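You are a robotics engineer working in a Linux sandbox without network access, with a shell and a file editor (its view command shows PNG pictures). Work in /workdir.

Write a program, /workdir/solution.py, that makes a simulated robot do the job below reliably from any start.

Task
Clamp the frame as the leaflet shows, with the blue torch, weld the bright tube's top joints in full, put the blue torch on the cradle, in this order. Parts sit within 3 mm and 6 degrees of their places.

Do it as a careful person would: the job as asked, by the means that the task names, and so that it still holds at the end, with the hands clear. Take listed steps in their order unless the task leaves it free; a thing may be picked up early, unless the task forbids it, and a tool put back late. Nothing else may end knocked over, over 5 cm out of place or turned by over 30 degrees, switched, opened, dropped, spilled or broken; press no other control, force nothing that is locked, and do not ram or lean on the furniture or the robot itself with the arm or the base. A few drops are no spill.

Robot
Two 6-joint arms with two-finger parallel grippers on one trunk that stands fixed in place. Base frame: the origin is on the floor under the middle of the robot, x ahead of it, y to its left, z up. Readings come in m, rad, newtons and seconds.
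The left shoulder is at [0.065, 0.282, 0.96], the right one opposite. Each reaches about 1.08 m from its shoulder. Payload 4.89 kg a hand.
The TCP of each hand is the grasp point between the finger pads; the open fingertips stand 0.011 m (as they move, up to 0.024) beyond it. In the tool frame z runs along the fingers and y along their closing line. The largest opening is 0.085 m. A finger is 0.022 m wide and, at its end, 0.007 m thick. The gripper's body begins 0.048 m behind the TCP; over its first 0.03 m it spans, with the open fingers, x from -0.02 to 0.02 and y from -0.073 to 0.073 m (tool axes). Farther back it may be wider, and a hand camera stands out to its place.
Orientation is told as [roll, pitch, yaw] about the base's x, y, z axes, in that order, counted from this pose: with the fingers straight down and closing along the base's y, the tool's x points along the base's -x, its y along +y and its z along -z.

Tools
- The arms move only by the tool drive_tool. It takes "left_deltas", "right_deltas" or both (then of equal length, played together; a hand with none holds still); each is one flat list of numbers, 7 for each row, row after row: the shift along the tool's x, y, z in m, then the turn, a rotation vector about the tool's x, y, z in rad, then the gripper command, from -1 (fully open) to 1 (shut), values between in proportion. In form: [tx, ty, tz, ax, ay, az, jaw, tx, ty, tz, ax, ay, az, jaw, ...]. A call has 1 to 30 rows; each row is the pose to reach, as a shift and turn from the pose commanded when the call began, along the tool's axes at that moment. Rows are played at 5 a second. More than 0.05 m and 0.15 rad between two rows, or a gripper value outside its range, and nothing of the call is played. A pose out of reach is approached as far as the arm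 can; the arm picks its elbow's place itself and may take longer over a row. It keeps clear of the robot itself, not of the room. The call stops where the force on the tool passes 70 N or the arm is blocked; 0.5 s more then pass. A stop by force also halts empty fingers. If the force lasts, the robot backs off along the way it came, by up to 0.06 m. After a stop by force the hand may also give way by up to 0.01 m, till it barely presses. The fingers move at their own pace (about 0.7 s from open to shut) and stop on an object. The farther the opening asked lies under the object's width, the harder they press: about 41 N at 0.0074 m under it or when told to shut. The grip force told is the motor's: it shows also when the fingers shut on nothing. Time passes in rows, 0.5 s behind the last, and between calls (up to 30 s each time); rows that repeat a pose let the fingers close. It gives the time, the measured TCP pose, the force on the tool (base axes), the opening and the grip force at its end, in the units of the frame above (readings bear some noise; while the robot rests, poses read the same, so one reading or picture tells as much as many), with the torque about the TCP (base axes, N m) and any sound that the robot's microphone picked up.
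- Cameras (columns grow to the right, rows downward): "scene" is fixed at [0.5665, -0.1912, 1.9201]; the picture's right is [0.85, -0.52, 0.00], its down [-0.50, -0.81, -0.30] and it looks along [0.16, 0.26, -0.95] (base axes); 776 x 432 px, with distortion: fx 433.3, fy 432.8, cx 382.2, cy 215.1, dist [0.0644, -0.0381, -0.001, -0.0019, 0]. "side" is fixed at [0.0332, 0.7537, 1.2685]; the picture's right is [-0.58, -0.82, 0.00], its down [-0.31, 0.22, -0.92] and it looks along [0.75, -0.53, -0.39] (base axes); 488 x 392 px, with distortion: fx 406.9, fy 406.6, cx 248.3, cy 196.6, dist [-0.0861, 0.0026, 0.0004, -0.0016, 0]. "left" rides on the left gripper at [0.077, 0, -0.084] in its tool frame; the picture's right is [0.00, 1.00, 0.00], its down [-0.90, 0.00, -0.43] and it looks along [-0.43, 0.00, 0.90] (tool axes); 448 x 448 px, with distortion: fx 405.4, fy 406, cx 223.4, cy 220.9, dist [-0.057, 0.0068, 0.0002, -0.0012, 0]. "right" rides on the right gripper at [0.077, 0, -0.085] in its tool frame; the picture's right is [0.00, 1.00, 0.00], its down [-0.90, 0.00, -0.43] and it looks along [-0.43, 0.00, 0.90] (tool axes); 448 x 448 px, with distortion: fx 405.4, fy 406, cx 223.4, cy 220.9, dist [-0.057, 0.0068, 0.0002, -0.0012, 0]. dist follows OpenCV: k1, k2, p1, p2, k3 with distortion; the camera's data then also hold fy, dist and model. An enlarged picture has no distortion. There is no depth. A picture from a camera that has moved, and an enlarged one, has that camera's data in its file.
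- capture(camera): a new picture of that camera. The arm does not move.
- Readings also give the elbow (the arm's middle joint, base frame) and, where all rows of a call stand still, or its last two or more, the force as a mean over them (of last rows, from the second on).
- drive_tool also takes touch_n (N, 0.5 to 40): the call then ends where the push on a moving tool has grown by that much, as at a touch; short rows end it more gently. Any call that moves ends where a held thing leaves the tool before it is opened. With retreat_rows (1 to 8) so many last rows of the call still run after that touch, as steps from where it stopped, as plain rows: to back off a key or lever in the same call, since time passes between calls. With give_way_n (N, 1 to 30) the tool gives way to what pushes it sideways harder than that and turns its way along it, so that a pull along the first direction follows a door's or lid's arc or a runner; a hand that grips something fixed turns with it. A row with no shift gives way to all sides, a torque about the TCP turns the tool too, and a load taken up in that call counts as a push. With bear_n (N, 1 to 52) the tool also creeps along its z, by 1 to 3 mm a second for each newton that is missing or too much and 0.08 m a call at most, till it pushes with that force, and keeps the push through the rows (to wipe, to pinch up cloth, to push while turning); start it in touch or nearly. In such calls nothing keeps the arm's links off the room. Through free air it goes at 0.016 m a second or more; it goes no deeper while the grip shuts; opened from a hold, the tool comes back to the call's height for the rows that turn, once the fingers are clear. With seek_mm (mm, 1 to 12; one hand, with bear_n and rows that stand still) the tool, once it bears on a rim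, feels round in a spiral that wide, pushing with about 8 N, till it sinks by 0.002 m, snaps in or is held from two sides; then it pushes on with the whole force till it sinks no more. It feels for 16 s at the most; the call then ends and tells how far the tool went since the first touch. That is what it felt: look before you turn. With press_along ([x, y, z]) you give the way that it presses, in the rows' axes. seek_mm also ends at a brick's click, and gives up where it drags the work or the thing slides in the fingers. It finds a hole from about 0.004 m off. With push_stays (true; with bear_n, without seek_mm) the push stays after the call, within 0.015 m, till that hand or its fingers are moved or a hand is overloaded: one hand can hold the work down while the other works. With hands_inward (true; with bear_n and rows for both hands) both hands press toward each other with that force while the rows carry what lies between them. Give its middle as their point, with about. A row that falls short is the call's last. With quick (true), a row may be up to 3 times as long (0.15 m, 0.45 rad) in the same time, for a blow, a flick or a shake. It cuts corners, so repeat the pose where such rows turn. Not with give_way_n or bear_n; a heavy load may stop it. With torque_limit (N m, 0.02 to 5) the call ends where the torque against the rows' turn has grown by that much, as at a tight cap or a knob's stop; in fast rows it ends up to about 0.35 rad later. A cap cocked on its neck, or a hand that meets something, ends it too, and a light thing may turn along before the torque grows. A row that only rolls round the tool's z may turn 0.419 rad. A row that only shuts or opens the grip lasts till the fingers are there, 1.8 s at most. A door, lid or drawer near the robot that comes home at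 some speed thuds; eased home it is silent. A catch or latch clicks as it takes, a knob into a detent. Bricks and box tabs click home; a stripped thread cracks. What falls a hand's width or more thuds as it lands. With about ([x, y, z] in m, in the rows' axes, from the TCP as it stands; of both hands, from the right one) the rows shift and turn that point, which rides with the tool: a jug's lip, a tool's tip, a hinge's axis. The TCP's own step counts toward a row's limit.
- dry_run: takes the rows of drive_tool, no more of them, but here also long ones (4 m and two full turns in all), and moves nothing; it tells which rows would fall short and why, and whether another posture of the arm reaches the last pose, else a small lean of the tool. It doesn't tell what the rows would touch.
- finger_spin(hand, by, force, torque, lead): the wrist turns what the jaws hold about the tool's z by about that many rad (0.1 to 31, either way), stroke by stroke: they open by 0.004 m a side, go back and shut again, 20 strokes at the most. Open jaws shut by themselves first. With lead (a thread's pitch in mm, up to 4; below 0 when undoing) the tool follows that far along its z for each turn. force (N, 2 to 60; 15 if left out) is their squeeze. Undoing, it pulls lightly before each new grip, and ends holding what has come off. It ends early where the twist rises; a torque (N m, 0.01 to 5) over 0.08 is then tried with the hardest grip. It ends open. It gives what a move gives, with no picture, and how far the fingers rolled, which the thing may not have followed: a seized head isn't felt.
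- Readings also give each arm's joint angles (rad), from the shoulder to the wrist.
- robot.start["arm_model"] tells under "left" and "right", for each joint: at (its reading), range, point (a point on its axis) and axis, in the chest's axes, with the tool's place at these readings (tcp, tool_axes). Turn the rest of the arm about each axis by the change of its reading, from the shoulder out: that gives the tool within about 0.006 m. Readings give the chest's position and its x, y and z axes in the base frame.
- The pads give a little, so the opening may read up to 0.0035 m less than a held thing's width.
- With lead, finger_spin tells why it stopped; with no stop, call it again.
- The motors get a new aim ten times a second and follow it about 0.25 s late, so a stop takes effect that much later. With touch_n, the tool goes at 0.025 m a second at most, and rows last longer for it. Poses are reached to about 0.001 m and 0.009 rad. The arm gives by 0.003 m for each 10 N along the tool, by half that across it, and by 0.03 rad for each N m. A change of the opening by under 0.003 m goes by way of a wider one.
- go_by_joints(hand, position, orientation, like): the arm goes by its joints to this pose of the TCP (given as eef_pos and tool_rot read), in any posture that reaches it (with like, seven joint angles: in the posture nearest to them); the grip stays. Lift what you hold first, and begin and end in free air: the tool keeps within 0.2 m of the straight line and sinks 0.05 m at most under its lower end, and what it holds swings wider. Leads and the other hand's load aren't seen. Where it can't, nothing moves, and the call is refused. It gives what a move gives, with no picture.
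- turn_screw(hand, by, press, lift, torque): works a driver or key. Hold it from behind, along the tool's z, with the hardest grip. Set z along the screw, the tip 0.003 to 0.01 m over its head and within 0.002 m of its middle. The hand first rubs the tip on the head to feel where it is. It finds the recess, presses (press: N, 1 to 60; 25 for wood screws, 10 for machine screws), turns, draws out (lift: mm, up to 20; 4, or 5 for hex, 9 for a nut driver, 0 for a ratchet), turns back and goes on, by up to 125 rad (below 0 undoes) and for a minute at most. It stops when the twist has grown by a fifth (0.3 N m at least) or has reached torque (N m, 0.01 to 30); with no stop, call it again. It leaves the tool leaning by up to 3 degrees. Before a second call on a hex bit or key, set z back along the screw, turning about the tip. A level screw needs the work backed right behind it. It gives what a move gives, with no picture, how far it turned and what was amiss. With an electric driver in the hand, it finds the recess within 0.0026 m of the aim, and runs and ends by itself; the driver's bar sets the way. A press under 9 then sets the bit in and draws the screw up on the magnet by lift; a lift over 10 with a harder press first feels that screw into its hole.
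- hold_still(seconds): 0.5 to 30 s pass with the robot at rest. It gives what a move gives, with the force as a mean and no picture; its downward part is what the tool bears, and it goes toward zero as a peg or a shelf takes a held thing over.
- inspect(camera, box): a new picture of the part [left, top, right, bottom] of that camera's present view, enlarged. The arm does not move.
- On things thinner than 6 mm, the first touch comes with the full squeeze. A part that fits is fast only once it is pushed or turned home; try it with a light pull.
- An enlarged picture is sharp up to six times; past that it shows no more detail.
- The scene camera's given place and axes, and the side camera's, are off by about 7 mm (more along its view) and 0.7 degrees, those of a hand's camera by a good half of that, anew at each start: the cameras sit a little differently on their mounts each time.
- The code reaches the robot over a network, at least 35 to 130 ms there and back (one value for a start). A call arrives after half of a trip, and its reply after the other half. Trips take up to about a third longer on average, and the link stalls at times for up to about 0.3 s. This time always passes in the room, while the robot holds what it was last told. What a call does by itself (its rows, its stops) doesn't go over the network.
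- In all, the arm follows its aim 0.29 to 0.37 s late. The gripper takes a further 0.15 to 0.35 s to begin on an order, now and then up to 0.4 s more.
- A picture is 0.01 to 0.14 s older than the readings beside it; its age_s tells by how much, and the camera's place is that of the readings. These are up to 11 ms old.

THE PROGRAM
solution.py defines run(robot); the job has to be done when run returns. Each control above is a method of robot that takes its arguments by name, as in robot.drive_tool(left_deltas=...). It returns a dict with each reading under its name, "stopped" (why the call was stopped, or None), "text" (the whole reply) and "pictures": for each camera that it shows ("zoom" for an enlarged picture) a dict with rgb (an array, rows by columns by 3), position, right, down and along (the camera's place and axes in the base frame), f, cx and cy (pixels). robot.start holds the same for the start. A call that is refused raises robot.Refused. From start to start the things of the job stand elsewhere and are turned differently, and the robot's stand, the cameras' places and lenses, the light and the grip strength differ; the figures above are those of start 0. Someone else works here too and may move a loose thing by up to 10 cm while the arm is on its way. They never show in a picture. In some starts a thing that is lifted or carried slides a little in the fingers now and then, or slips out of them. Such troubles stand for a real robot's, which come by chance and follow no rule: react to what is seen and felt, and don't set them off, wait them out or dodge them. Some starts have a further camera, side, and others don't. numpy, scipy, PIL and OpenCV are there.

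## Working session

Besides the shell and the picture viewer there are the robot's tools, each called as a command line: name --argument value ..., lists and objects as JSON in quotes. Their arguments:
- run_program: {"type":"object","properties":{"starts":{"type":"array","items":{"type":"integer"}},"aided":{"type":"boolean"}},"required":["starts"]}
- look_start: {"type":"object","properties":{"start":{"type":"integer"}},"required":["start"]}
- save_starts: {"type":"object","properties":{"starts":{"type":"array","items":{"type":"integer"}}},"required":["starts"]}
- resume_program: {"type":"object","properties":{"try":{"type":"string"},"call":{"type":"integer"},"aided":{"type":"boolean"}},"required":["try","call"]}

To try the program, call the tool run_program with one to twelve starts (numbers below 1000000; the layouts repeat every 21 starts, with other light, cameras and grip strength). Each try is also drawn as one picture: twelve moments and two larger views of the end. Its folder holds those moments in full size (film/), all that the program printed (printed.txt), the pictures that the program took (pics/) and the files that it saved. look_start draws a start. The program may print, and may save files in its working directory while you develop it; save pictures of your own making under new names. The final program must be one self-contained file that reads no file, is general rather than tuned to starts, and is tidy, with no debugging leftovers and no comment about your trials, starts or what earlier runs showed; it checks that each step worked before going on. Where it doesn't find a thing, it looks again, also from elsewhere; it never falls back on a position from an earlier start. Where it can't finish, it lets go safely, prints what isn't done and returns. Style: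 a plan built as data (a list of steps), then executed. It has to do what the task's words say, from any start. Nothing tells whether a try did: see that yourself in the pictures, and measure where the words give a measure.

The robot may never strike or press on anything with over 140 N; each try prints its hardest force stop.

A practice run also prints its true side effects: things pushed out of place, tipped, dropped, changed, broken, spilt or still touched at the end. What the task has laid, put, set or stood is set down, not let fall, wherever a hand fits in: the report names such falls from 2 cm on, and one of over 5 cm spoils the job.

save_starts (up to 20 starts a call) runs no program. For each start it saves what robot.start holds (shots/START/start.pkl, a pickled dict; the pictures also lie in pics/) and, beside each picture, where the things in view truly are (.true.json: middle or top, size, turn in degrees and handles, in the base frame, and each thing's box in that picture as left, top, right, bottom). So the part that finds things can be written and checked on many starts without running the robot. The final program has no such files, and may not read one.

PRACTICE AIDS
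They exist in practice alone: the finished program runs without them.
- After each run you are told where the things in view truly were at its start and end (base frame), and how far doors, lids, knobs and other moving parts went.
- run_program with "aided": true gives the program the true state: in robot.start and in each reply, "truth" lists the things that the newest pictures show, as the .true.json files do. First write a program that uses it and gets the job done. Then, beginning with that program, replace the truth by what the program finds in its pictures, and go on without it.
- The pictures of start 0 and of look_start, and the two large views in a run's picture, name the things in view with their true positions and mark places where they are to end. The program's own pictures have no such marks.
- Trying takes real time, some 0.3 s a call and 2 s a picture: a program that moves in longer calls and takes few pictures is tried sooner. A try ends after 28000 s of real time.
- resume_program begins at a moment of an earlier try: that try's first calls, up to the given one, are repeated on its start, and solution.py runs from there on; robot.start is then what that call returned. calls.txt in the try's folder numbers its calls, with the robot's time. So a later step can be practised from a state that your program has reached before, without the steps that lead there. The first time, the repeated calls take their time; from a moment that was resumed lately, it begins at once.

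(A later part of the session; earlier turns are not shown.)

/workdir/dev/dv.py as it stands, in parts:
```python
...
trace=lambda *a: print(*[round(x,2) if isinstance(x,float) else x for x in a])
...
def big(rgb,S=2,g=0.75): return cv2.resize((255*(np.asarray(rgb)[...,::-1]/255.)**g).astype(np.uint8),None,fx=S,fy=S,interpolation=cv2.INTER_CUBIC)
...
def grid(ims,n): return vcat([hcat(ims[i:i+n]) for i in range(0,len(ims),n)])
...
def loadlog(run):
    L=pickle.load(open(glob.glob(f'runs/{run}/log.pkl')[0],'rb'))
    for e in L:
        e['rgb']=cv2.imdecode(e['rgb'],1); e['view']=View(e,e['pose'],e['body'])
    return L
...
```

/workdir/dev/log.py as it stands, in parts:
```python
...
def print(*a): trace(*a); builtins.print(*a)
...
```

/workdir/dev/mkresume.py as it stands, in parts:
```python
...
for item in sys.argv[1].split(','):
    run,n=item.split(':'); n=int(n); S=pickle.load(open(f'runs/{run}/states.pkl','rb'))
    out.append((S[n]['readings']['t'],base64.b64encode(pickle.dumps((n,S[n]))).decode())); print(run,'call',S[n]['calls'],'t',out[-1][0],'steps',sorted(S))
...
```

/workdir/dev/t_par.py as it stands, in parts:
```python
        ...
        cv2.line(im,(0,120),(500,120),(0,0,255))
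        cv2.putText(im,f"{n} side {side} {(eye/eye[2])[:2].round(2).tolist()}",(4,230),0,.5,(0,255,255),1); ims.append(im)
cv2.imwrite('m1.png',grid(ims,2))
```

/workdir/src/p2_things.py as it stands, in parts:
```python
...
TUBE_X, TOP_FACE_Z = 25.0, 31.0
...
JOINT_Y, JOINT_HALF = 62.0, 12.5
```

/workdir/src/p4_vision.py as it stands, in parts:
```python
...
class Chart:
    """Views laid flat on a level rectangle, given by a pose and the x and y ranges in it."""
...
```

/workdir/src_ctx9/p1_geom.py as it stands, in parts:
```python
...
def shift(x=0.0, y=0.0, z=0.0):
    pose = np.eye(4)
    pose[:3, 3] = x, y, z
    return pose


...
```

```bash
cd /workdir && cat src/p3_plan.py
```

```text
# ---------------------------------------------------------------------------------------- planning

REACH, ROLL_LIMIT, MAX_LEAN = 810.0, 172.0, 62.0
WITHIN_REACH = shift(850, 0, 770)       # about where work on the table stands; the search for it begins there


class Posture:
    """Where an arm's joints stand for tool poses, with the elbow up."""

    def __init__(self, hand, shoulder, tools):
        self.side, self.shoulder, self.fingers = SIDE[hand], shoulder, tools[..., :3, 2]
        self.wrist = tools[..., :3, 3] - 242 * self.fingers
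        out = self.wrist - shoulder
        offset = np.arcsin(134 / np.maximum(norm(out[..., :2], axis=-1), 135))
        heading = np.arctan2(out[..., 1], out[..., 0]) + self.side * offset
        self.across = np.stack([-np.sin(heading), np.cos(heading), 0 * heading], axis=-1)
        self.neutral = unit(cross(self.across, self.fingers))
        self.knuckle = self.wrist + 100 * self.neutral
        self.forearm_end = self.knuckle + self.side * 134 * self.across
        self.stretch = norm(self.forearm_end - shoulder, axis=-1)
        self.roll = np.degrees(np.arctan2(-(self.neutral * tools[..., :3, 1]).sum(-1),
                                          (self.neutral * tools[..., :3, 0]).sum(-1)))

    def possible(self, spare=0.0):
        folded = self.side * (self.fingers * self.across).sum(-1)
        return ((self.stretch < REACH - spare) & (self.stretch > 280) & (np.abs(self.roll) < ROLL_LIMIT - spare / 2)
                & (folded > -0.93) & (folded < 0.79 - spare / 500))

    def boxes(self):
        length = np.minimum(self.stretch, 816)[..., None]
        way = unit(self.forearm_end - self.shoulder)
        along = (425 ** 2 - 392 ** 2 + length ** 2) / (2 * length)
        elbow = self.shoulder + along * way + np.sqrt(425 ** 2 - along ** 2) * cross(way, self.across)
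        inner = -self.side * 138 * self.across
        return np.stack([rod(self.shoulder + inner, elbow + inner, 60, 60), rod(elbow, self.forearm_end, 50, 50),
                         rod(self.forearm_end, self.knuckle, 43, 25), rod(self.knuckle, self.wrist, 43, 25),
                         rod(self.forearm_end, self.knuckle, 27, 55), rod(self.knuckle, self.wrist, 27, 55)], axis=-3)


@dataclass(eq=False)
class Part:
    kind: Kind
    pose: np.ndarray
    doubt: float = 0.0

    @property
    def centre(self):
        return apply(self.pose, self.kind.shape.middle)

    def boxes(self):
        return self.pose @ grown(self.kind.boxes, self.doubt)

    def corners(self):
        return apply(self.pose @ grown(self.kind.outer, -2), CORNERS)


@dataclass
class Transfer:
    """One hand's way of taking a part from where it lies to a target."""
    cost: float
    hand: str
    grasp: np.ndarray
    width: float
    opening: float
    lying: np.ndarray
    source: np.ndarray
    target: np.ndarray
    final: bool = True


class Cell:
    """What is known of the work place, and the planning of moves in it."""

    def __init__(self, shoulders):
        self.shoulders = shoulders
        self.bench = WITHIN_REACH       # till the plate is found
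        self.leaflet = np.zeros((0, 4, 4))
        self.levers = {1: LEVER_OPEN, -1: LEVER_OPEN}
        self.loose, self.fitted = [], []
        self.cradle = None
        self.joint_offset = 0.0     # along the bench's y

    def posture(self, hand, tools):
        return Posture(hand, self.shoulders[hand], np.asarray(tools))

    def clamps(self):
        return self.bench @ np.concatenate([clamp_boxes(side, lean) for side, lean in self.levers.items()])

    def cradle_boxes(self):
        return CRADLE[:0] if self.cradle is None else self.cradle @ CRADLE

    def obstacles(self, but=None):
        boxes = [self.bench @ np.array([TABLE, PLATE, RACK, *FITTINGS, *BACKDROP, *TORCH_LEAD]), self.clamps(),
                 self.leaflet, self.cradle_boxes()]
        return np.concatenate(boxes + [part.boxes() for part in self.loose + self.fitted if part is not but])

    def room(self, hand, tools, boxes, obstacles, spare=0.0):
        """Clearance of boxes that ride on the tool, and of the arm; minus infinity where out of reach."""
        tools = np.asarray(tools)
        room = np.full(len(tools), -np.inf)
        reached = self.posture(hand, tools).possible(spare)
        if reached.any():
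            room[reached] = np.minimum(clearance(tools[reached, None] @ boxes, obstacles),
                                       clearance(self.posture(hand, tools[reached]).boxes(), obstacles))
        return room

    # Free moves. A state is a position, the fingers' direction and the wrist's roll.

    def state(self, hand, tool):
        return np.r_[tool[:3, 3], tool[:3, 2], self.posture(hand, tool).roll]

    def tools_at(self, hand, states):
        places, fingers, roll = states[..., :3], unit(states[..., 3:6]), np.radians(states[..., 6:])
        neutral = self.posture(hand, frame(places, fingers, (1, 0.01, 0.02))).neutral
        return frame(places, fingers, np.cos(roll) * neutral + np.sin(roll) * cross(fingers, neutral))

    def pulled_in(self, hand, states):
        """The states, moved toward the shoulder till they are within reach."""
        states = states.copy()
        for _ in range(2):
            beyond = np.maximum(self.posture(hand, self.tools_at(hand, states)).stretch - REACH + 5, 0)
            states[..., :2] += 1.1 * beyond[..., None] * unit(self.shoulders[hand][:2] - states[..., :2])
        return states

    def leg(self, hand, start, end, step):
        """Tool poses after one state, up to another, at most a step and a matching turn apart."""
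        probes = self.tools_at(hand, np.linspace(start, end, 13))
        turning = 12 * np.degrees(norm(np.diff(probes[:, :3, :3], axis=0), axis=(1, 2)).max() / np.sqrt(2))
        count = int(np.ceil(max(norm(end[:3] - start[:3]), 6 * turning, 1) / step))
        return self.tools_at(hand, np.linspace(start, end, count + 1)[1:])

    def route(self, hand, start, goal, boxes, obstacles, load=None):
        """States along a free way between two tool poses, or None. A load is kept low and over the table."""
        first, last = self.state(hand, start), self.state(hand, goal)
        ends = self.room(hand, [start, goal], boxes, obstacles, -5)
        if ends[1] < 0:
            return None
        swerves = [(0, 0)] + [(r * np.cos(a), r * np.sin(a)) for r in (70, 150) for a in np.arange(8) * np.pi / 4]
        ways = [np.linspace(first, last, 5)]
        for rise, swerve, bend in itertools.product((0, 30, 60, 100, 150, 220), swerves, (0.5, 0.0, 1.0)):
            way = np.array([first, first, first + bend * (last - first), last, last])
            way[2, :2] = (first + last)[:2] / 2 + swerve
            way[1:4, 2] = max(first[2], last[2]) + rise
            ways.append(way)
        ways = np.array(ways)
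        ways[1:, 1:4] = self.pulled_in(hand, ways[1:, 1:4])
        effort = norm(np.diff(ways[..., :3], axis=1), axis=2).sum(1) + (load is not None) * 2 * ways[..., 2].max(1)
        ways = ways[np.argsort(effort.round(), kind="stable")]

        def free(tools, margin):
            flat = tools.reshape(-1, 4, 4)
            good = self.room(hand, flat, boxes, obstacles, -5) >= np.min(
                [np.minimum(max(room, 1) - 1.5 + np.maximum(norm(flat[:, :3, 3] - end[:3], axis=1) - 40, 0) / 4, margin)
                 for room, end in zip(ends, (first, last))], axis=0)
            if load is not None:
                depth = (inv(self.bench) @ np.array([start, *flat]) @ load)[:, 0, 3]
                good &= depth[1:] > min(TABLE_FRONT + 30, depth[0] - 2)
            return good.reshape(tools.shape[:-2])

        for margin, some in itertools.product((12, 4), np.split(ways, [4, 24, 64, 128, 216])):
            for leg, share in itertools.product((3, 0, 1, 2), ((1.0, 0.5), (0.25, 0.75))):
                probes = some[:, leg, None] + np.array(share)[:, None] * np.diff(some, axis=1)[:, leg, None]
                some = some[free(self.tools_at(hand, probes), margin).all(1)] if len(some) else some
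            for way in some:
                bends = norm(np.diff(way, 2, axis=0), axis=1) > 1e-6
                way = way[np.r_[True, bends & (norm(np.diff(way[:-1], axis=0), axis=1) > 1e-6), True]]
                if all(free(self.leg(hand, a, b, 14), margin).all() for a, b in zip(way, way[1:])):
                    return way
        return None

    def way_out(self, hand, tool, boxes, obstacles, or_stay=False):
        """Tool poses that lead in straight lines to a place with room around and above it, or None."""
        back = -tool[:3, 2]
        ways = [[0 * UP]] * or_stay + [[length * way] for length in (45, 80, 130) for way in (UP, back, unit(back + UP))]
        for length, angle in itertools.product((45, 90, 140), np.radians(np.arange(0, 360, 30))):
            aside = length * np.array([np.cos(angle), np.sin(angle), 0])
            ways += [[aside, aside + 45 * UP], [aside]]
        needed = min(4, self.room(hand, [tool], boxes, obstacles, -5)[0] - 0.3)
        ends = np.array([shift(*way[-1]) @ tool for way in ways])
        rooms = self.room(hand, ends, boxes, obstacles)
        for wanted in (12, 6):
            for way, end in itertools.compress(zip(ways, ends), rooms > wanted):
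                stops = [tool] + [shift(*offset) @ tool for offset in way if offset.any()]
                poses = [pose for a, b in zip(stops, stops[1:]) for pose in straight(a, b, 6)]
                state = self.state(hand, end)
                column = self.leg(hand, state, self.pulled_in(hand, state + (0, 0, 150, 0, 0, 0, 0)), 14)
                if (self.room(hand, [end, *poses], boxes, obstacles, -5).min() >= needed
                        and self.room(hand, column, boxes, obstacles, -5).min() > wanted - 1):
                    return stops[1:]
        return None

    # Grasps.

    def ease(self, hand, tools):
        """The cost of tool poses by lean and stretch; infinite where they, or a place above, are out of reach."""
        lean = np.degrees(np.arccos(np.clip(-tools[..., 2, 2], -1, 1)))
        above = self.posture(hand, shift(z=HOVER) @ tools)
        reached = above.possible(4) & self.posture(hand, tools).possible(4) & (lean <= MAX_LEAN)
        return np.where(reached, (lean / 40) ** 2 + np.maximum(above.stretch - REACH + 45, 0) / 50, np.inf)

    def grasp_costs(self, hand, part, pose, plays, among=True):
        """For each of the kind's grasps with the part at a pose: its cost, and the opening that has room."""
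        kind, obstacles = part.kind, self.obstacles(but=part)
        tools = pose @ kind.grasps
        ease = np.where(among, self.ease(hand, tools), np.inf)
        costs, openings = np.full(len(tools), np.inf), np.zeros(len(tools))
        for width, (rank, play) in itertools.product(np.unique(kind.widths), enumerate(plays)):
            tried = np.nonzero((kind.widths == width) & (ease + 0.8 * rank < costs))[0]
            wide = width + min(play, width + 5)
            room = self.room(hand, tools[tried], hand_boxes(width, wide), obstacles)
            total = np.where(room > 1.2, ease[tried] + 0.3 * np.maximum(4 - room, 0) + 0.8 * rank, np.inf)
            openings[tried] = np.where(total < costs[tried], wide, openings[tried])
            costs[tried] = np.minimum(total, costs[tried])
        return costs, openings

    def transfers(self, part, pose, targets, skews):
        """All ways to take a part from a pose to one of the targets, the best first."""
        kind, found = part.kind, []
        for hand, target in itertools.product(HANDS, targets):
            place = kind.costs + self.grasp_costs(hand, part, target, [RELEASE_PLAY])[0]
            for skew in skews:
                source, costs = kind.rocked(pose, skew), place + kind.skew_costs(skew)
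                pick, openings = self.grasp_costs(hand, part, source, PICK_PLAYS[:1 if skew else 3], np.isfinite(costs))
                rolls = self.posture(hand, np.array([source, target])[:, None] @ kind.grasps).roll
                costs += pick + np.abs(rolls[1] - rolls[0]) / 400
                found += [Transfer(costs[k], hand, kind.grasps[k], kind.widths[k], openings[k], pose, source, target)
                          for k in np.nonzero(np.isfinite(costs))[0]]
        return sorted(found, key=lambda transfer: transfer.cost)

    def pick_ways(self, part, transfer):
        """The way in to a grasp and the way out with the part, or None; out of a tight slot it comes straight up."""
        obstacles, tool = self.obstacles(but=part), transfer.source @ transfer.grasp
        held = np.concatenate([hand_boxes(transfer.width), inv(transfer.grasp) @ part.kind.boxes])
        around = np.concatenate([obstacles, transfer.lying @ part.kind.boxes])
        lifts = np.array([shift(z=times * part.kind.entry) @ tool for times in range(4)])
        rooms = self.room(transfer.hand, lifts, held, obstacles[1:])
        lifted = next((lifts[k] for k in (1, 2, 3) if rooms[k] > 0.5 and rooms[:k].min() > rooms[0] - 0.5), None)
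        if lifted is None or self.room(transfer.hand, [tool], hand_boxes(transfer.opening), around)[0] < 1:
            return None
        way_in = self.way_out(transfer.hand, tool, hand_boxes(transfer.opening), around)
        way_out = way_in and self.way_out(transfer.hand, lifted, held, obstacles)
        return way_out and (way_in[::-1], [lifted] + way_out)

    def place_way(self, hand, tool, held, obstacles, least):
        """The way in to the hover over a place where a held part is to be put, or None."""
        above = shift(z=HOVER) @ tool
        fingers = self.room(hand, straight(above, tool, 6), held[:HAND_BOXES], obstacles, -3).min()
        if fingers < least or self.room(hand, [above], held, obstacles, -3)[0] < least:
            return None
        way = self.way_out(hand, above, held, obstacles, or_stay=True)
        return None if way is None else way[::-1] + [above]

    def feasible(self, part, transfer):
        hand, obstacles, tool = transfer.hand, self.obstacles(but=part), transfer.target @ transfer.grasp
        held = np.concatenate([hand_boxes(transfer.width), inv(transfer.grasp) @ part.kind.boxes])
        way_in = self.place_way(hand, tool, held, obstacles, 1.2)
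        ways = way_in and self.pick_ways(part, transfer)
        return bool(ways) and self.route(hand, ways[1][-1], way_in[0], held, obstacles, inv(transfer.grasp)) is not None

    def best_transfer(self, part, pose, targets, skews=SQUARE):
        """The cheapest transfer that has free ways; close kin of one that hasn't are passed over."""
        failed = []
        for transfer in self.transfers(part, pose, targets, skews):
            tools = np.array([transfer.source, transfer.target]) @ transfer.grasp
            if any(hand == transfer.hand and np.abs(tools - other)[:, :3, :3].max() < 0.1
                   and np.abs(tools - other).max() < 7 for hand, other in failed):
                continue
            if self.feasible(part, transfer):
                return transfer
            failed.append((transfer.hand, tools))
            if len(failed) == 10:
                break
        return None

    def resting_places(self, part, rest):
        """Free poses on the table or amid the plate in which a part can be put down, and the room around them."""
        spots = [(-14, 0, 0)] + [(x, y, TABLE_Z) for x in range(-150, 101, 50) for y in range(-480, 521, 40)]
        poses = np.array([shift(*spot) @ turn("z", yaw) @ rest for spot in spots for yaw in range(0, 360, 30)])
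        boxes = poses[:, None] @ part.kind.outer[None]
        front = (boxes[:, :, 0, 3] - np.abs(boxes[:, :, 0, :3]).sum(-1)).min(1)
        others = self.obstacles(but=part)[2:]
        overhead = np.concatenate([shift(z=height) @ boxes for height in (70, 110)], axis=1)
        room = np.minimum(clearance(self.bench @ boxes, others, 45), clearance(self.bench @ overhead, others, 80) - 35)
        room = np.where(poses[:, 2, 3] > 0, room, np.minimum(room, clearance(boxes, PLATE[None], 45)))
        keep = (room > 12) & (front > TABLE_FRONT + 30)
        return self.bench @ poses[keep], room[keep]

    def least_costs(self, part, places, ends, plays):
        """For each place a low estimate of the cost of a transfer between it and one of the ends."""
        kind, least = part.kind, np.full(len(places), np.inf)
        for hand, (end, extra) in itertools.product(HANDS, ends):
            costs = kind.costs + extra
            costs += self.grasp_costs(hand, part, end, plays, np.isfinite(costs))[0]
            grasps = np.argsort(costs)[:min(100, np.isfinite(costs).sum())]
            if len(grasps):
                eases = self.ease(hand, places[:, None] @ kind.grasps[grasps])
                least = np.minimum(least, (costs[grasps] + eases).min(1))
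        return least

    def effort(self, part, goal):
        """A rough cost of taking a part to a goal, by which parts of a kind are ranked; one that lies on it comes first."""
        distance = norm(part.pose[:3, 3] - goal[:3, 3])
        goals = np.array([goal @ symmetry for symmetry in part.kind.symmetries])
        direct = self.least_costs(part, goals, [(part.pose @ s, 0) for s in part.kind.symmetries if (part.pose @ s)[2, 2] > 0.7], PICK_PLAYS)
        return 0 if distance < part.kind.shape.radius + 20 else min(direct.min(), 8) + distance / 200

    def next_transfer(self, part, pose, goal):
        """The best move of a part: to its goal, or else to a place from which it gets there more easily."""
        kind, pose = part.kind, part.kind.upright(pose)
        goals = [goal @ s for s in kind.symmetries if s[2, 2] > 0.9]
        best = self.best_transfer(part, pose, goals) or self.best_transfer(part, pose, goals, SLIGHT)
        limit = best.cost - REGRASP_COST if best else np.inf
        for (rank, rest), skews in itertools.product(enumerate(kind.rests), (SQUARE, SLIGHT + STEEP)):
            if limit < (0.5 if skews is SQUARE else 3) or (rank and best):
                continue
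            places, room = self.resting_places(part, rest)
            sources = [(kind.rocked(pose, skew), kind.skew_costs(skew)) for skew in skews]
            costs = self.least_costs(part, places, sources, PICK_PLAYS[:3 if skews is SQUARE else 1])
            if rank == 0:
                costs += self.least_costs(part, places, [(end, 0) for end in goals], [RELEASE_PLAY])
            detour = norm(places[:, :3, 3] - pose[:3, 3], axis=1) + norm(places[:, :3, 3] - goal[:3, 3], axis=1)
            order = np.argsort(costs + detour / 300 - room / 45)
            for place in places[order[costs[order] < limit][:16:2]]:
                step = self.best_transfer(part, pose, [place], skews)
                onward = step and rank == 0 and self.best_transfer(part, place, goals)
                if (onward and step.cost + onward.cost < limit) or (step and rank):
                    best, step.final = step, False
                    limit = step.cost + (onward.cost if onward else 0)
                    break
        return best

    # Slides, for a part that no hand can lift where it lies. A track is a series of motions of the part.

    def tracks(self, part, pose):
        """Free tracks over the table; first the short ones that end with room around the part and in easy reach."""
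        kind, others = part.kind, self.obstacles(but=part)[1:]
        flattest = pose[:3, np.abs(pose[2, :3]).argmin()]
        headings = np.arctan2(flattest[1], flattest[0]) + np.radians(np.arange(0, 360, 30))
        moves = np.array([(distance * np.cos(heading), distance * np.sin(heading), 0, 0, 0, yaw)
                          for distance in range(15, 121, 15) for heading in headings for yaw in (0, 30, -30, 60, -60)])
        centre = shift(*part.centre)
        tracks = centre @ twist((moves[:, None] * np.linspace(0.1, 1, 10)[:, None]).reshape(-1, 6)).reshape(-1, 10, 4, 4) @ inv(centre)
        boxes, ends = shift(z=1.5) @ tracks @ pose @ grown(kind.outer, -0.5), tracks[:, -1] @ pose
        front = ((inv(self.bench) @ ends)[:, 0] @ kind.outer @ np.c_[CORNERS, np.ones(8)].T).min(1)
        reach = np.min([self.ease(hand, ends[:, None] @ kind.grasps[::3]).min(1) for hand in HANDS], axis=0)
        costs = reach + norm(moves[:, :2], axis=1) / 100 + np.abs(moves[:, 5]) / 60 - clearance(boxes[:, -1:], others, 30) / 10
        tightest = min(clearance((pose @ kind.outer)[None, None], others)[0], 0)
        costs[(clearance(boxes, others) < tightest) | (front < TABLE_FRONT + 15)] = np.inf
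        return tracks[np.argsort(costs)[:np.isfinite(costs).sum()]]

    def loose_holds(self, part, pose):
        """Pinches at any skew, as (hand, opening, tool pose), the best first."""
        kind, found = part.kind, []
        askew = [(skew, 0) for skew in SQUARE + SLIGHT + STEEP] + [(0, yaw) for yaw in (10, -10, 20, -20)]
        for hand, (skew, yaw) in itertools.product(HANDS, askew):
            source = kind.rocked(pose, skew) @ turn("z", yaw)
            costs, openings = self.grasp_costs(hand, part, source, PICK_PLAYS[:1 if skew or yaw else 3])
            costs += kind.costs / 3 + abs(skew + yaw) / 15
            found += [(costs[k], hand, openings[k], source @ kind.grasps[k]) for k in np.argsort(costs)[:min(4, np.isfinite(costs).sum())]]
        return [hold for _, *hold in sorted(found, key=lambda option: option[0])]

    def pushes(self, part, pose, track):
        """Shut fingertips behind a part, as (hand, opening, tool pose), where a track goes straight along one of its axes."""
        outer, way = pose @ part.kind.outer, unit(track[-1, :3, 3])
        if track[-1, 0, 0] < 0.999 or np.abs(way @ unit(outer[:3, :3].T * (1, 1, 0.3)).T).max() < 0.98:
            return []
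        behind = part.centre - (np.abs(way @ outer[:3, :3]).sum() + 11 + PUSH_GAP) * way
        return [(hand, 0, frame(behind, np.sin(lean) * way - np.cos(lean) * UP, flip * way) @ shift(z=-fingertip(0)))
                for lean in np.radians([0, 12, -12, 25, -25, 40]) for hand in HANDS for flip in (1, -1)]

    def slide(self, part, goal):
        """How to drag or push a part to where it can be lifted: hand, opening, way in, tool poses and the part's end pose."""
        pose, obstacles = part.kind.upright(part.pose), self.obstacles(but=part)
        around, holds, vain = np.concatenate([obstacles, pose @ part.kind.boxes]), self.loose_holds(part, pose), 0
        for track in self.tracks(part, pose):
            end = track[-1] @ pose
            for hand, opening, tool in holds + self.pushes(part, pose, track):
                boxes = hand_boxes(opening)
                tools = track @ shift(*(0 if opening else PUSH_GAP) * unit(track[-1, :3, 3])) @ tool
                if min(self.room(hand, tools, boxes, obstacles).min(), self.room(hand, [tool], boxes, around)[0]) < 1:
                    continue
                if not any(np.isfinite(self.grasp_costs(taker, part, end, PICK_PLAYS[:1])[0]).any() for taker in HANDS):
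                    break
                way_in = self.way_out(hand, tool, boxes, around)
                if way_in and self.next_transfer(part, end, goal):
                    return hand, opening, way_in[::-1] + [tool], list(tools), end
                vain += 1
                if way_in:
                    break
            if vain > 12:
                break
        return None

    def lever_way(self, side):
        """A hand, its grasp of a lever and its way in, such that the lever's whole swing is free; or None."""
        lean, boxes, options = self.levers[side], hand_boxes(LEVER_OPENING), []
        for hand in HANDS:
            costs = 3 * np.abs(LEVER_GRASPS[:, 0, 1]) + 2 * (SIDE[hand] != side)
            for passing in np.linspace(LEVER_SHUT - 2, lean, 7):
                self.levers[side] = passing
                tools = self.bench @ lever_pose(side, passing) @ LEVER_GRASPS
                room = self.room(hand, tools, boxes, self.obstacles(), 10)
                costs += np.where(room > 3, 1 + tools[:, 2, 2] + np.abs(self.posture(hand, tools).roll) / 900 - room / 50, np.inf)
            options += [(cost, hand, grasp, tool) for cost, grasp, tool in zip(costs, LEVER_GRASPS, tools) if cost < np.inf]
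        for _, hand, grasp, tool in sorted(options, key=lambda option: option[0]):
            way = self.way_out(hand, tool, boxes, self.obstacles())
            if way:
                return hand, grasp, way[::-1] + [tool]
        return None

    def joint(self, side):
        """The middle of one of the tube's top joints, with x along it."""
        return self.bench @ shift(TUBE_X, side * JOINT_Y + self.joint_offset, TOP_FACE_Z)

    def torch_over(self, side, stance, x, height):
        """The torch's pose with its nozzle at a height over a joint, x along it from its middle.

        Toward the ends the way bends onto the beam, so that the wire stays on metal past the tube's edges.
        """
        aside = np.interp(abs(x), (10, 15), (0, side * 2.2 - self.joint_offset))
        return self.joint(side) @ shift(x, aside) @ stance @ shift(z=height) @ inv(WIRE)

    def presses(self, hand, torches, obstacles):
        """Tool poses, in the torch's frame, with the shut fingertips on the trigger; and their costs."""
        tools = inv(torches[0]) @ OUTLOOKS
        tools = tools[tools[:, 2, 2] < -0.6]
        tips = np.array([(x, y, fingertip(0)) for x in (-11, 11) for y in (-7, 7)]) @ tools[:, :3, :3].transpose(0, 2, 1)
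        lowest = tips[..., 2].min(1, keepdims=True)
        weights = np.exp((lowest - tips[..., 2]) / 3)[..., None]
        tools[:, :3, 3] = TRIGGER - np.c_[(weights * tips[..., :2]).sum(1) / weights.sum(1), lowest]
        boxes = hand_boxes(0)
        room = np.min([self.room(hand, torch @ shift(z=height) @ tools, boxes, obstacles, 10)
                       for torch in torches for height in (-6, 25)], axis=0)
        free = (room > 8) & (clearance(shift(z=-5.5) @ tools[:, None] @ boxes, TORCH.boxes[[0, 2, 3]]) > 1)
        costs = 3 * (1 + tools[:, 2, 2]) - room / 8 + (self.posture(hand, torches[0] @ tools).roll / 200) ** 2
        return tools, np.where(free, costs, np.inf)

    def weld_way(self, hand, load, side, but=None):
        """For a hand with the torch in it: a cost, how the nozzle stands over a joint and how the other hand clicks."""
        boxes, obstacles = np.concatenate([hand_boxes(TORCH.widths[0]), load @ TORCH.boxes]), self.obstacles(but)
        best = (np.inf, None, None)
        for extra, stance in STANCES:
            torches = np.array([self.torch_over(side, stance, x, height) for x in (-18, 18) for height in (STANDOFF, AIMING_HEIGHT)])
            tools = torches @ inv(load)
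            if extra - 2 < best[0] and self.room(hand, tools, boxes, obstacles, 10).min() > 5:
                holder = np.concatenate([tools[0] @ boxes[:HAND_BOXES], self.posture(hand, tools[0]).boxes()])
                presses, costs = self.presses(OTHER[hand], torches[:1], np.concatenate([obstacles, holder]))
                costs += np.where(self.posture(OTHER[hand], torches[:, None] @ presses).possible(10).all(0), extra, np.inf)
                best = min(best, (costs.min(), stance, presses[costs.argmin()]), key=lambda option: option[0])
        return best

    def torch_transfer(self, torch):
        """The best way to take the torch so that both joints can be welded, or None."""
        options, sources = [], {skew: TORCH.rocked(torch.pose, skew) for skew in SQUARE + SLIGHT}
        for hand in HANDS:
            costs = np.array([self.grasp_costs(hand, torch, source, PICK_PLAYS[:1])[0] + 2 * TORCH.skew_costs(skew) + TORCH.costs
                              for skew, source in sources.items()])
            for grasp, width, cost, source in zip(TORCH.grasps, TORCH.widths, costs.min(0), np.array([*sources.values()])[costs.argmin(0)]):
                for side in (-1, 1):
                    cost += self.weld_way(hand, inv(grasp), side, torch)[0] if cost < np.inf else 0
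                if cost < np.inf:
                    options.append(Transfer(cost, hand, grasp, width, width + PICK_PLAYS[0], torch.pose, source, source))
        return next((transfer for transfer in sorted(options, key=lambda option: option.cost) if self.pick_ways(torch, transfer)), None)

    def viewpoints(self, hand, mount, points, distances, boxes, obstacles, blockers):
        """Tool poses from which the hand's camera has the points in its middle, and a cost for each."""
        target = points.mean(0)
        cameras = np.tile(OUTLOOKS @ mount, (len(distances), 1, 1))
        tools, ranges = np.tile(OUTLOOKS, (len(distances), 1, 1)), np.repeat(distances, len(OUTLOOKS))
        tools[:, :3, 3] = target - ranges[:, None] * cameras[:, :3, 2] - cameras[:, :3, 3]
        free = self.room(hand, tools, boxes, obstacles, 8) > 15
        tools, ranges = tools[free], ranges[free]
        covered = np.array([hidden(eye, points, blockers).mean() for eye in (tools @ mount)[:, :3, 3]])
        return tools, 8 * covered + 2 * (1 + tools[:, 2, 2]) + (self.posture(hand, tools).roll / 200) ** 2 + ranges / 150


OUTLOOKS = np.array([turn("z", toward) @ turn("y", lean) @ turn("z", yaw - toward) @ turn("x", 180)
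                     for lean, toward in [(0, 0), *itertools.product((15, 30, 45, 60), range(0, 360, 30))]
                     for yaw in range(0, 360, 30)])
STANCES = sorted(((abs(yaw - 90) / 30 + abs(tilt) / 8 + abs(roll) / 5, turn("z", yaw) @ turn("y", tilt) @ turn("x", roll))
                  for yaw in range(15, 121, 15) for tilt, roll in ((0, 0), (-8, 0), (8, 0), (-15, 0), (15, 0), (0, -10), (0, 10))),
                 key=lambda option: option[0])
STANDOFF, AIMING_HEIGHT = 12.5, 42.0      # of the nozzle over a joint
PICK_PLAYS, RELEASE_PLAY = (16.0, 9.0, 6.0), 6.0      # by how much the fingers stand wider than a part
HOVER, PUSH_GAP, REGRASP_COST = 32.0, 13.0, 2.5
```

```bash
cd /workdir && cat dev/t_x.py dev/t_beads.py dev/dv.py dev/log.py dev/main.py build.sh; grep -n "bead\|passed\|slid\|start \|joints\|nozzle" runs/037_start74/trace.txt
```

```text
exec(open('dev/dv.py').read())
import re,os
for run in sorted(glob.glob('runs/032_*')+glob.glob('runs/026_*')):
    T=open(run+'/trace.txt').read(); L=loadlog(run[5:]); S=pickle.load(open(run+'/states.pkl','rb')); off=S[max(S)].get('offset',0)
    out=run[5:]
    for side,n in re.findall(r'  bead (-?1) .* (\d+)\n',T):
        e=L[int(n)]; joint=e['bench']@shift(y=.8*off)@joint_frame(int(side))
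        st,br=judge_bead(e['view'],joint); out+=f" | {side}: {np.array(st).tolist()} {'BROWN' if br else ''}"
    print(out)
"usage: t_beads.py runprefix [skip] [count]: last bead view of each joint in each start"
exec(open('dev/dv.py').read())
import re
ims=[]
dirs=sorted(glob.glob(f'runs/{sys.argv[1]}_start*'),key=lambda d:int(d.split('start')[1]))
a=int(sys.argv[2]) if len(sys.argv)>2 else 0; b=int(sys.argv[3]) if len(sys.argv)>3 else 99
for d in dirs[a:a+b]:
    try: T=open(d+'/trace.txt').read()
    except FileNotFoundError: continue
    last={int(s):int(n) for s,n in re.findall(r'^  bead (-?1) .* (\d+)$',T,re.M)}
    if not last: continue
    L=pickle.load(open(d+'/log.pkl','rb'))
    for side in (1,-1):
        if side not in last: ims.append(np.zeros((192,384,3),np.uint8)); continue
        e=L[last[side]]; e['rgb']=cv2.imdecode(e['rgb'],1); v=View(e,e['pose'],e['body'])
        ch=Chart([v],e['bench']@shift(TUBE_X,side*JOINT_Y,TOP_FACE_Z+.5),(-24,24),(-12,12),0.125)
        im=big(ch.image,1,.8)
        for x in (-12.5,12.5): cv2.line(im,(int(192+8*x),5),(int(192+8*x),45),(0,0,255))
        cv2.line(im,(0,96),(30,96),(0,0,255)); cv2.line(im,(354,96),(384,96),(0,0,255))
        cv2.putText(im,f"{d.split('_')[1]} {last[side]} side {side}",(4,186),0,.45,(0,255,255),1); ims.append(im)
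cv2.imwrite('m1.png',grid(ims,4))
"dev helpers: load modules, draw overlays"
import glob,json,time,sys,pickle
trace=lambda *a: print(*[round(x,2) if isinstance(x,float) else x for x in a])
for f in sorted(glob.glob('src/p[0-9]*_*.py')): exec(compile(open(f).read(),f,'exec'))
np.set_printoptions(precision=1,suppress=True,linewidth=200)
CUBE=np.array(list(itertools.product((-1,1),repeat=3)),float)
CE=[(i,j) for i in range(8) for j in range(i) if np.abs(CUBE[i]-CUBE[j]).sum()==2]
def pj(pose,f,c,P):
    q=apply(inv(pose),P); return f*q[...,:2]/q[...,2:]+c,q[...,2]
def draw_boxes(im,pose,f,c,boxes,col=(0,255,0),S=2):
    for b in boxes:
        uv,z=pj(pose,f,c,apply(b,CUBE))
        if z.min()<10: continue
        uv=(uv+.5)*S-.5
        for i,j in CE: cv2.line(im,tuple((uv[i]*16).astype(int).tolist()),tuple((uv[j]*16).astype(int).tolist()),col,1,cv2.LINE_AA,4)
def big(rgb,S=2,g=0.75): return cv2.resize((255*(np.asarray(rgb)[...,::-1]/255.)**g).astype(np.uint8),None,fx=S,fy=S,interpolation=cv2.INTER_CUBIC)
def hcat(ims):
    h=max(i.shape[0] for i in ims); return np.hstack([np.pad(i,((0,h-i.shape[0]),(0,4),(0,0))) for i in ims])
def vcat(ims):
    w=max(i.shape[1] for i in ims); return np.vstack([np.pad(i,((0,4),(0,w-i.shape[1]),(0,0))) for i in ims])
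def grid(ims,n): return vcat([hcat(ims[i:i+n]) for i in range(0,len(ims),n)])
HE9={'left':np.array([-0.8,-2.3,-2.3,*np.degrees([0.0033,-0.0013,-0.002])]),'right':np.array([-3.8,-0.3,5.2,*np.degrees([0.006,-0.0050,0.0005])])}
def picpose(c): return frame(np.array(c['position'])*1000,c['along'],c['right'])
def loadpic(path):
    c=json.load(open(path[:-4]+'.json')); c['rgb']=cv2.imread(path)[...,::-1].copy(); return c
CAMERA_MOUNT = shift(77, 0, -84.3) @ turn("z", 90) @ turn("x", -25.5)
def loadlog(run):
    L=pickle.load(open(glob.glob(f'runs/{run}/log.pkl')[0],'rb'))
    for e in L:
        e['rgb']=cv2.imdecode(e['rgb'],1); e['view']=View(e,e['pose'],e['body'])
    return L
def true_pose(t):
    T = shift(*np.array(t["centre"]) * 1000)
    if t["name"] == "yellow nest": return T @ turn("z", t["yaw"] - 90) @ shift(-2.95, 0, -4.5), NEST
    return T @ shift(z=0.5) @ turn("z", t["yaw"]), BEAM if t["name"] == "dark beam" else TUBE
def truths(L):
    seen={}
    for e in L:
        for t in e["truth"] or []:
            if t["name"] in ("yellow nest", "dark beam", "bright tube"): seen[tuple(t["centre"])] = t
    return sorted(seen.values(),key=lambda t:t['centre'][1])
def draw_shape(im,view,shape,pose,S=2,col=(0,255,0),blockers=()):
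    n,o,t=edge_runs(view,shape,pose,blockers)
    for p in ((view.project(apply(pose,shape.runs[n][:,::2].reshape(-1,3)))+.5)*S-.5): cv2.circle(im,tuple((p*16).astype(int).tolist()),10,col,-1,cv2.LINE_AA,4)
CRADLE_PLACE = shift(80, -370, 59) @ turn("z", 90)
def mkcell(bench):
    c=Cell({'left':np.array([60,420,960.]),'right':np.array([60,-420,960.])}); c.bench=bench; c.cradle=bench@CRADLE_PLACE; return c
def mkjob(bench):
    j=Surveyor.__new__(Surveyor); j.cell=mkcell(bench); j.loads=dict.fromkeys(HANDS); return j
KINDS={k.name:k for k in STOCK}
class FakeArms(Arms):
    def __init__(s,tools,openings):
        s.aims=dict(tools); s.asked=dict(openings); s.readings={}; s.tracks=[]
    def tool(s,h): return s.aims[h]
    def opening(s,h): return s.asked[h]
    def force(s,h): return np.zeros(3)
    def drive(s,tracks,**o):
        for h,t in tracks.items():
            for k,(a,b) in enumerate(zip([s.aims[h],*t],t)):
                d,an=apart(a,b)
                if d>49 or an>8.4: print('LONG ROW',h,k,len(t),round(d),round(an,1))
            if len(t): s.aims[h]=t[-1]; s.tracks.append((h,t))
        return False
def job_at(run,n,base=None):
    L=loadlog(run); e=L[n]; S=pickle.load(open(f'runs/{base or run}/states.pkl','rb')); S=S[max(S)]
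    j=JOBC.__new__(JOBC); j.cell=c=mkcell(e['bench']); c.leaflet=S['leaflet']; c.levers=e['levers']; c.shoulders=S['shoulders']
    c.loose=[Part(KINDS[k],p,d) for k,p,d in e['loose']]; c.fitted=[Part(KINDS[k],p,d) for k,p,d in e['fitted']]
    j.loads={h:l and Part(KINDS[l[0]],l[1]) for h,l in e['loads'].items()}; j.arms=FakeArms(e['tools'],e['openings'])
    j.cameras=Cameras.__new__(Cameras); j.cameras.mounts=S['mounts']; return j,L
JOBC=[c for c in list(globals().values()) if isinstance(c,type) and issubclass(c,Mover)][-1]

def joint_frame(side): return shift(TUBE_X, side * JOINT_Y, TOP_FACE_Z)


import pickle, time, traceback
np.set_printoptions(precision=2, suppress=True, linewidth=200)
import builtins
TRACE = []
def trace(*a): a and TRACE.append(" ".join(str(round(x, 2) if isinstance(x, float) else x) for x in a))
def print(*a): trace(*a); builtins.print(*a)
OFF_AIM = 1.8
LOG = []; TAG = [""]; TRUTH = {}
class Spy:
    "records truth and the time"
    def __init__(s, robot): s.r = robot; s.start = robot.start; s.Refused = robot.Refused; s.truth = robot.start.get("truth"); s.t = 0; s.calls = 0
    def __getattr__(s, name):
        def call(**kw):
            r = getattr(s.r, name)(**kw); s.calls += 1
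            if r.get("truth"): s.truth = r["truth"]
            if "t" in r: s.t = r["t"]
            odd = [x for x in r["text"].split("\n") if not x.startswith(("left_", "right_", "t:", "chest")) and "joints allow" not in x and x.strip()]
            if name != "inspect" and odd and not (len(odd) == 1 and "as much as was asked" in odd[0]): trace("   [%s t=%s]" % (name, s.t), " | ".join(odd)[:400])
            return r
        return call
_view = Mover.view
def view(self, camera, points=None, margin=0.0):
    v = _view(self, camera, points, margin)
    LOG.append(dict(tag=TAG[0], camera=camera, rgb=cv2.imencode(".png", v.image.astype(np.uint8))[1], f=v.focal, cx=v.centre[0] + .5, cy=v.centre[1] + .5, pose=v.pose, body=v.body,
                    truth=self.arms.robot.truth, tools={h: self.arms.tool(h) for h in HANDS}, openings={h: self.arms.opening(h) for h in HANDS}, bench=self.cell.bench, t=self.arms.robot.t,
                    loose=[(p.kind.name, p.pose, p.doubt) for p in self.cell.loose], fitted=[(p.kind.name, p.pose, p.doubt) for p in self.cell.fitted],
                    loads={h: p and (p.kind.name, p.pose) for h, p in self.loads.items()}, points=points, levers=dict(self.cell.levers)))
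    v.number = len(LOG) - 1
    return v
Mover.view = view
def save_log(): open("trace.txt", "w").write("\n".join(TRACE) + "\n"); pickle.dump(LOG, open("log.pkl", "wb"))
def true_pose(t):
    T = shift(*np.array(t["centre"]) * 1000)
    if t["name"] == "yellow nest": return T @ turn("z", t["yaw"] - 90) @ shift(-2.95, 0, -4.5), NEST
    return T @ shift(z=0.5) @ turn("z", t["yaw"]), BEAM if t["name"] == "dark beam" else TUBE


import base64, copy
STATES = {}
KINDS = {k.name: k for k in STOCK}
def snapshot(job):
    c = job.cell; P = lambda p: p and (p.kind.name, p.pose, p.doubt)
    return dict(shoulders=c.shoulders, bench=c.bench, leaflet=c.leaflet, levers=dict(c.levers), cradle=c.cradle, loose=[P(p) for p in c.loose], fitted=[P(p) for p in c.fitted],
                loads={h: P(p) for h, p in job.loads.items()}, aims=dict(job.arms.aims), sags=dict(job.arms.sags), clicks=job.arms.clicks, asked=dict(job.arms.asked), mounts=dict(job.cameras.mounts),
                lenses={n: dict(f=l["f"], cx=l["cx"], cy=l["cy"], rgb=np.zeros(np.shape(l["rgb"])[:2] + (0,))) for n, l in job.cameras.lenses.items()},
                readings={k: v for k, v in job.arms.readings.items() if k not in ("pictures", "truth")}, offset=c.joint_offset, extra={k: copy.deepcopy(v) for k, v in vars(job).items() if k not in ("arms", "cameras", "cell", "loads")})
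def restore(cls, robot, S):
    job = cls.__new__(cls); P = lambda p: p and Part(KINDS[p[0]], p[1], p[2])
    job.arms = a = Arms.__new__(Arms); a.robot, a.readings, a.aims, a.asked = robot, S["readings"], S["aims"], S["asked"]
    a.paces = dict.fromkeys(HANDS, 0.0); a.clicks = S.get("clicks", 0); job.passes = {1: 0, -1: 0}; a.sags = S.get("sags") or {h: np.eye(4) for h in HANDS}
    job.cameras = k = Cameras.__new__(Cameras); k.robot, k.arms, k.lenses, k.mounts = robot, a, S["lenses"], S["mounts"]
    job.cell = c = Cell(S["shoulders"]); c.bench, c.leaflet, c.levers, c.cradle = (S[n] for n in ("bench", "leaflet", "levers", "cradle"))
    c.loose, c.fitted = [P(p) for p in S["loose"]], [P(p) for p in S["fitted"]]; job.loads = {h: P(p) for h, p in S["loads"].items()}
    if "torch" in S: c.cradle = c.bench @ shift(80, -370, 59) @ turn("z", 90); c.loose.append(Part(TORCH, c.cradle, 1.0))
    c.joint_offset = S.get("offset", 0.0); vars(job).update(S["extra"]); return job
def mark(job, n, tag):
    STATES[n] = dict(snapshot(job), calls=job.arms.robot.calls); TAG[0] = tag; trace("==", n, tag, "call", job.arms.robot.calls, "view", len(LOG), job.arms.robot.t)
JOB = [c for c in list(globals().values()) if isinstance(c, type) and issubclass(c, Mover)][-1]
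def run(robot):
    spy = Spy(robot); t0 = time.time(); first = 0
    if "RESUMES" in globals():
        first, S = pickle.loads(base64.b64decode(min(RESUMES, key=lambda r: abs(r[0] - robot.start["t"]))[1])); job = restore(JOB, spy, S); spy.calls = S.get("calls", 0)
    else: job = JOB(spy)
    try:
        if "experiment" in globals(): experiment(job)
        else:
          for number, step in list(enumerate(PLAN))[first:globals().get("LAST_STEP")]:
            STATES[number] = dict(snapshot(job), calls=spy.calls); TAG[0] = step[0]
            trace("== %d %s   call %d view %d t %.0f real %.0f" % (number, step[0], spy.calls, len(LOG), spy.t, time.time() - t0))
            if not carry_out(job, *step): print("NOT DONE"); break
          else: STATES[number + 1] = dict(snapshot(job), calls=spy.calls); print("== end   call %d t %.0f real %.0f" % (spy.calls, spy.t, time.time() - t0))
    except Exception:
        trace(traceback.format_exc()); builtins.print(traceback.format_exc()[-300:])
    save_log(); pickle.dump(STATES, open("states.pkl", "wb"))
#!/bin/bash
# usage: build.sh            -> final program (trace lines stripped)
#        build.sh files...   -> dev program
cd /workdir
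if [ $# -eq 0 ]; then cat src/p[0-9]*_*.py | grep -vE '^ *trace\(' > solution.py; else cat src/p[0-9]*_*.py "$@" > solution.py; fi
python3 -c "import solution"
177:== 11 find the joints   call 355 view 127 t 846 real 1582
178:  joints 0.87 [ 0.84 -0.13  0.06  1.33  0.7  -0.33] [0.22 0.13 0.49 0.59 0.34 0.14]
186:  nozzle 2 0.7 [-0.24  2.19 -0.39  0.43  0.36  0.11]
187:  slid [ 0.36  0.21  0.4   0.14 -0.15 -0.09]
188:  start [-0.48  0.87 -0.7   0.36  0.34 -0.04] [ 0.    0.    0.    5.24 -6.82 74.87] [-0.9  1.7  1.5]
190:  passed 2 140
191:  bead 1 ([], np.False_) 141
194:  nozzle 2 0.68 [ 1.18  1.35 -0.42  0.35  0.    0.15]
195:  slid [ 0.89 -0.12  0.68 -0.01 -0.31 -0.04]
196:  start [ 0.16 -0.06 -0.72 -0.05  0.11  0.04] [ 0.  0.  0.  0.  0. 75.] [ 0.7  0.8 -0.8]
198:  passed 4 148
199:  bead -1 ([(np.float64(-11.75), np.float64(4.75))], np.False_) 149
201:  nozzle 2 0.64 [-0.01  0.56 -0.78  0.04  0.4   0.11]
202:  slid [ 0.47  0.02  0.39  0.02 -0.17 -0.03]
203:  start [-0.99 -0.13 -0.26  0.04  0.12  0.24] [ 0.  0.  0.  0.  0. 75.] [0.  1.5 1. ]
205:  passed 6 156
206:  bead -1 ([(np.float64(-11.75), np.float64(-11.0))], np.False_) 157
208:  nozzle 2 0.67 [-0.06  0.53 -0.71  0.12  0.36  0.06]
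209:  slid [ 0.45  0.08  0.36  0.05 -0.16 -0.03]
210:  start [-1.01  0.15 -0.81  0.12  0.07  0.24] [ 0.  0.  0.  0.  0. 75.] [0.9 0.7 1.2]
212:  passed 8 164
213:  bead -1 ([(np.float64(-11.75), np.float64(-11.25))], np.False_) 165
215:  nozzle 2 0.62 [ 0.22  0.49 -0.94 -0.04  0.57  0.12]
216:  slid [ 8.08 -0.22  4.27 -0.05 -3.16 -0.04]
218:  nozzle 2 0.74 [ 0.01  0.23  0.29  0.08  0.02 -0.11]
219:  slid [ 0.52  0.28  0.45  0.08 -0.2   0.02]
220:  start [-1.26  0.18 -0.12 -0.01  0.25 -0.  ] [  0.     0.     0.    11.77 -11.77  89.44] [0.2 1.5 2.5]
222:  passed 10 178
223:  bead -1 ([], np.False_) 179
```

```bash
cd /workdir && cat > dev/t_y.py <<'EOF'
exec(open('dev/dv.py').read())
run=sys.argv[1]; L=loadlog(run); S=pickle.load(open(glob.glob(f'runs/{run}/states.pkl')[0],'rb')); off=S[max(S)]['offset']; print(off)
ims=[]
for n,side in eval(sys.argv[2]):
    e=L[n]
    ch=Chart([e['view']],e['bench']@shift(TUBE_X,side*JOINT_Y+off,TOP_FACE_Z+.5),(-24,24),(-12,12),0.0833)
    im=big(ch.image,1,.8)
    for x in (-12.5,12.5): cv2.line(im,(int(288+12*x),5),(int(288+12*x),60),(0,0,255))
    cv2.line(im,(0,144),(40,144),(0,0,255)); cv2.line(im,(536,144),(576,144),(0,0,255))
    cv2.putText(im,f"{n} side {side}",(4,280),0,.5,(0,255,255),1); ims.append(im)
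cv2.imwrite('m1.png',grid(ims,2))
EOF
timeout 200 python3 dev/t_y.py 037_start74 '[(141,1),(149,-1),(157,-1),(165,-1),(179,-1)]'; cat runs/037_start74/printed.txt | tail; ls runs/037_start74
```

```text
0.6732280035008769
lay the right beam in its nests: the beam has moved
lay the bright tube in its saddles: stopped in row 13 (left hand): the held thing left the tool; the commanded pose is now the measured one
== end   call 532 t 1239 real 2597
calls.txt
film
film.png
log.pkl
pics
printed.txt
solution.py
states.pkl
trace.txt
```

View /workdir/m1.png

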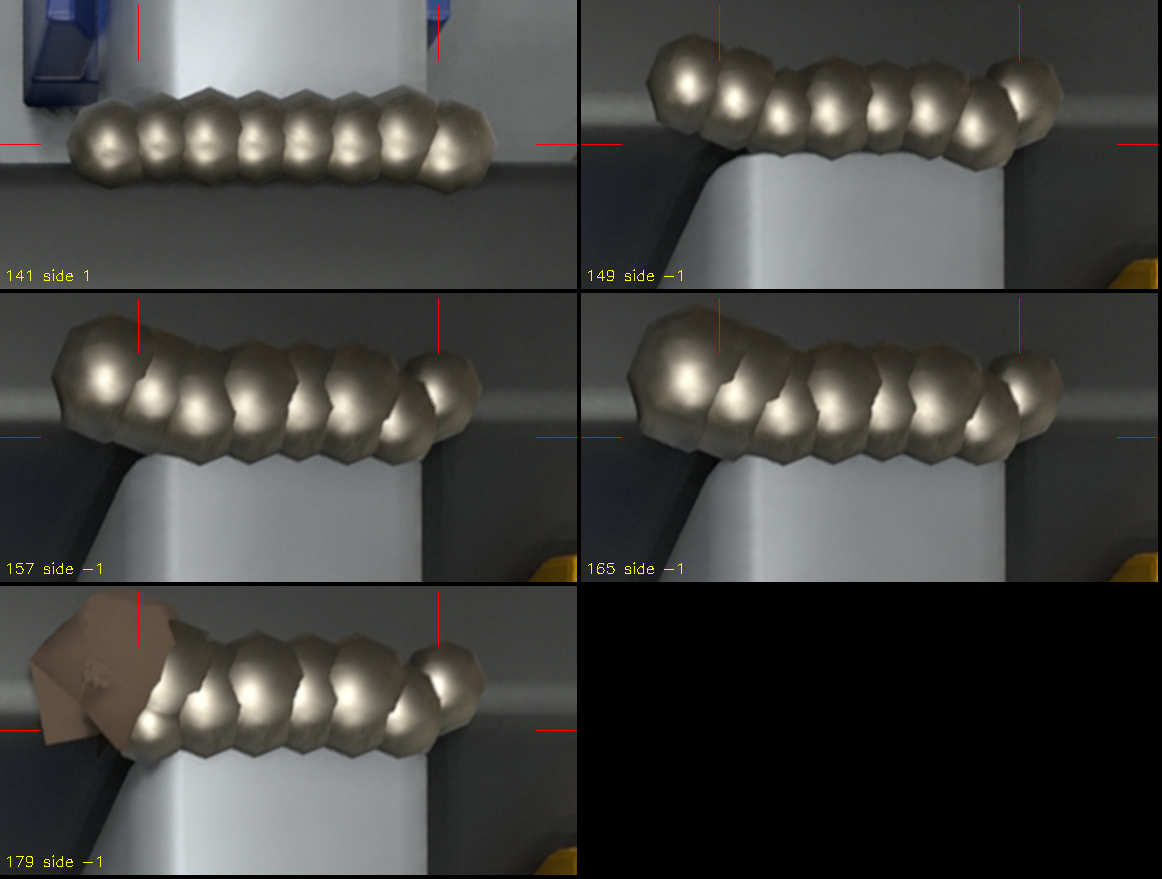

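```bash
cd /workdir && grep -n "WIRE\|NOZZLE\|JOINT_\|TRIGGER\|TUBE_X\|TOP_FACE\|COPPER" src/p2_things.py src/p1_geom.py; cat > dev/t_z.py <<'EOF'
exec(open('dev/dv.py').read())
import re,os
R=[]
for run in sorted(glob.glob('runs/026_*')+glob.glob('runs/032_*')+glob.glob('runs/037_*')):
    T=open(run+'/trace.txt').read(); S=pickle.load(open(run+'/states.pkl','rb')); off=S[max(S)].get('offset',0)*(1 if '037' in run else .8)
    found=re.findall(r'  bead (-?1) .* (\d+)\n',T)
    if not found: continue
    L=pickle.load(open(run+'/log.pkl','rb')); seen=set()
    for side,n in found:
        e=dict(L[int(n)]); side=int(side)
        R.append(dict(run=run[5:],side=side,n=int(n),first=side not in seen,off=off,e=e,pre=T[:T.index(f'  bead {side} ',T.index(f' {n}\n',T.index('  bead'))-200 if 0 else 0)][-10:],text=T))
        seen.add(side)
pickle.dump(R,open('dev/beads.pkl','wb')); print(len(R))
EOF
timeout 500 python3 dev/t_z.py
```

```text
src/p2_things.py:12:GREY, YELLOW, RED, BLUE, COPPER = np.array([(0, 0, 0), (0, 1, -1), (1, -1, 0), (-1, 0, 1), (1, 0, -1)], np.float32)
src/p2_things.py:106:TUBE_X, TOP_FACE_Z = 25.0, 31.0
src/p2_things.py:113:    + [box(TUBE_X - 18, TUBE_X + 18, y - 6, y + 6, 0, 20) for y in (-40, 40)]
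src/p2_things.py:143:NOZZLE = shift(148.5, 0, -62.2) @ turn("y", -35)        # at the nozzle's tip, with z up its axis
src/p2_things.py:144:WIRE = NOZZLE @ shift(0.8)
src/p2_things.py:145:TRIGGER = np.array([30.0, 0, 26])       # the middle of its top
src/p2_things.py:154:    trigger = np.concatenate([prism(2, z, z, np.add(rounded(29.1 - less, 16 - less, 3), (TRIGGER[0], 0)))
src/p2_things.py:156:    nozzle = apply(NOZZLE, np.concatenate([cone((0, 0, 0), (0, 0, 16), 5.6, 8.2, 16), cone((0, 0, 16), (0, 0, 42), 8.2, 8.2, 16)]))
src/p2_things.py:157:    bend = [(54, 0, 0), (92, 0, 0), (111, 0, -10), apply(NOZZLE, (0, 0, 42))]
src/p2_things.py:160:             box(55, 103, -6, 6, -6, 6), NOZZLE @ box(-8, 8, -8, 8, 0, 72)]
src/p2_things.py:163:    return Kind("torch", Shape([handle, trigger, nozzle, *plain], [BLUE, RED, COPPER], 120), boxes, grasps, [], [np.eye(4)], 32)
src/p2_things.py:168:NOZZLE_CORNERS = apply(NOZZLE @ box(-8, 8, -8, 8, 0, 42), CORNERS)
src/p2_things.py:169:JOINT_Y, JOINT_HALF = 62.0, 12.5
71
```

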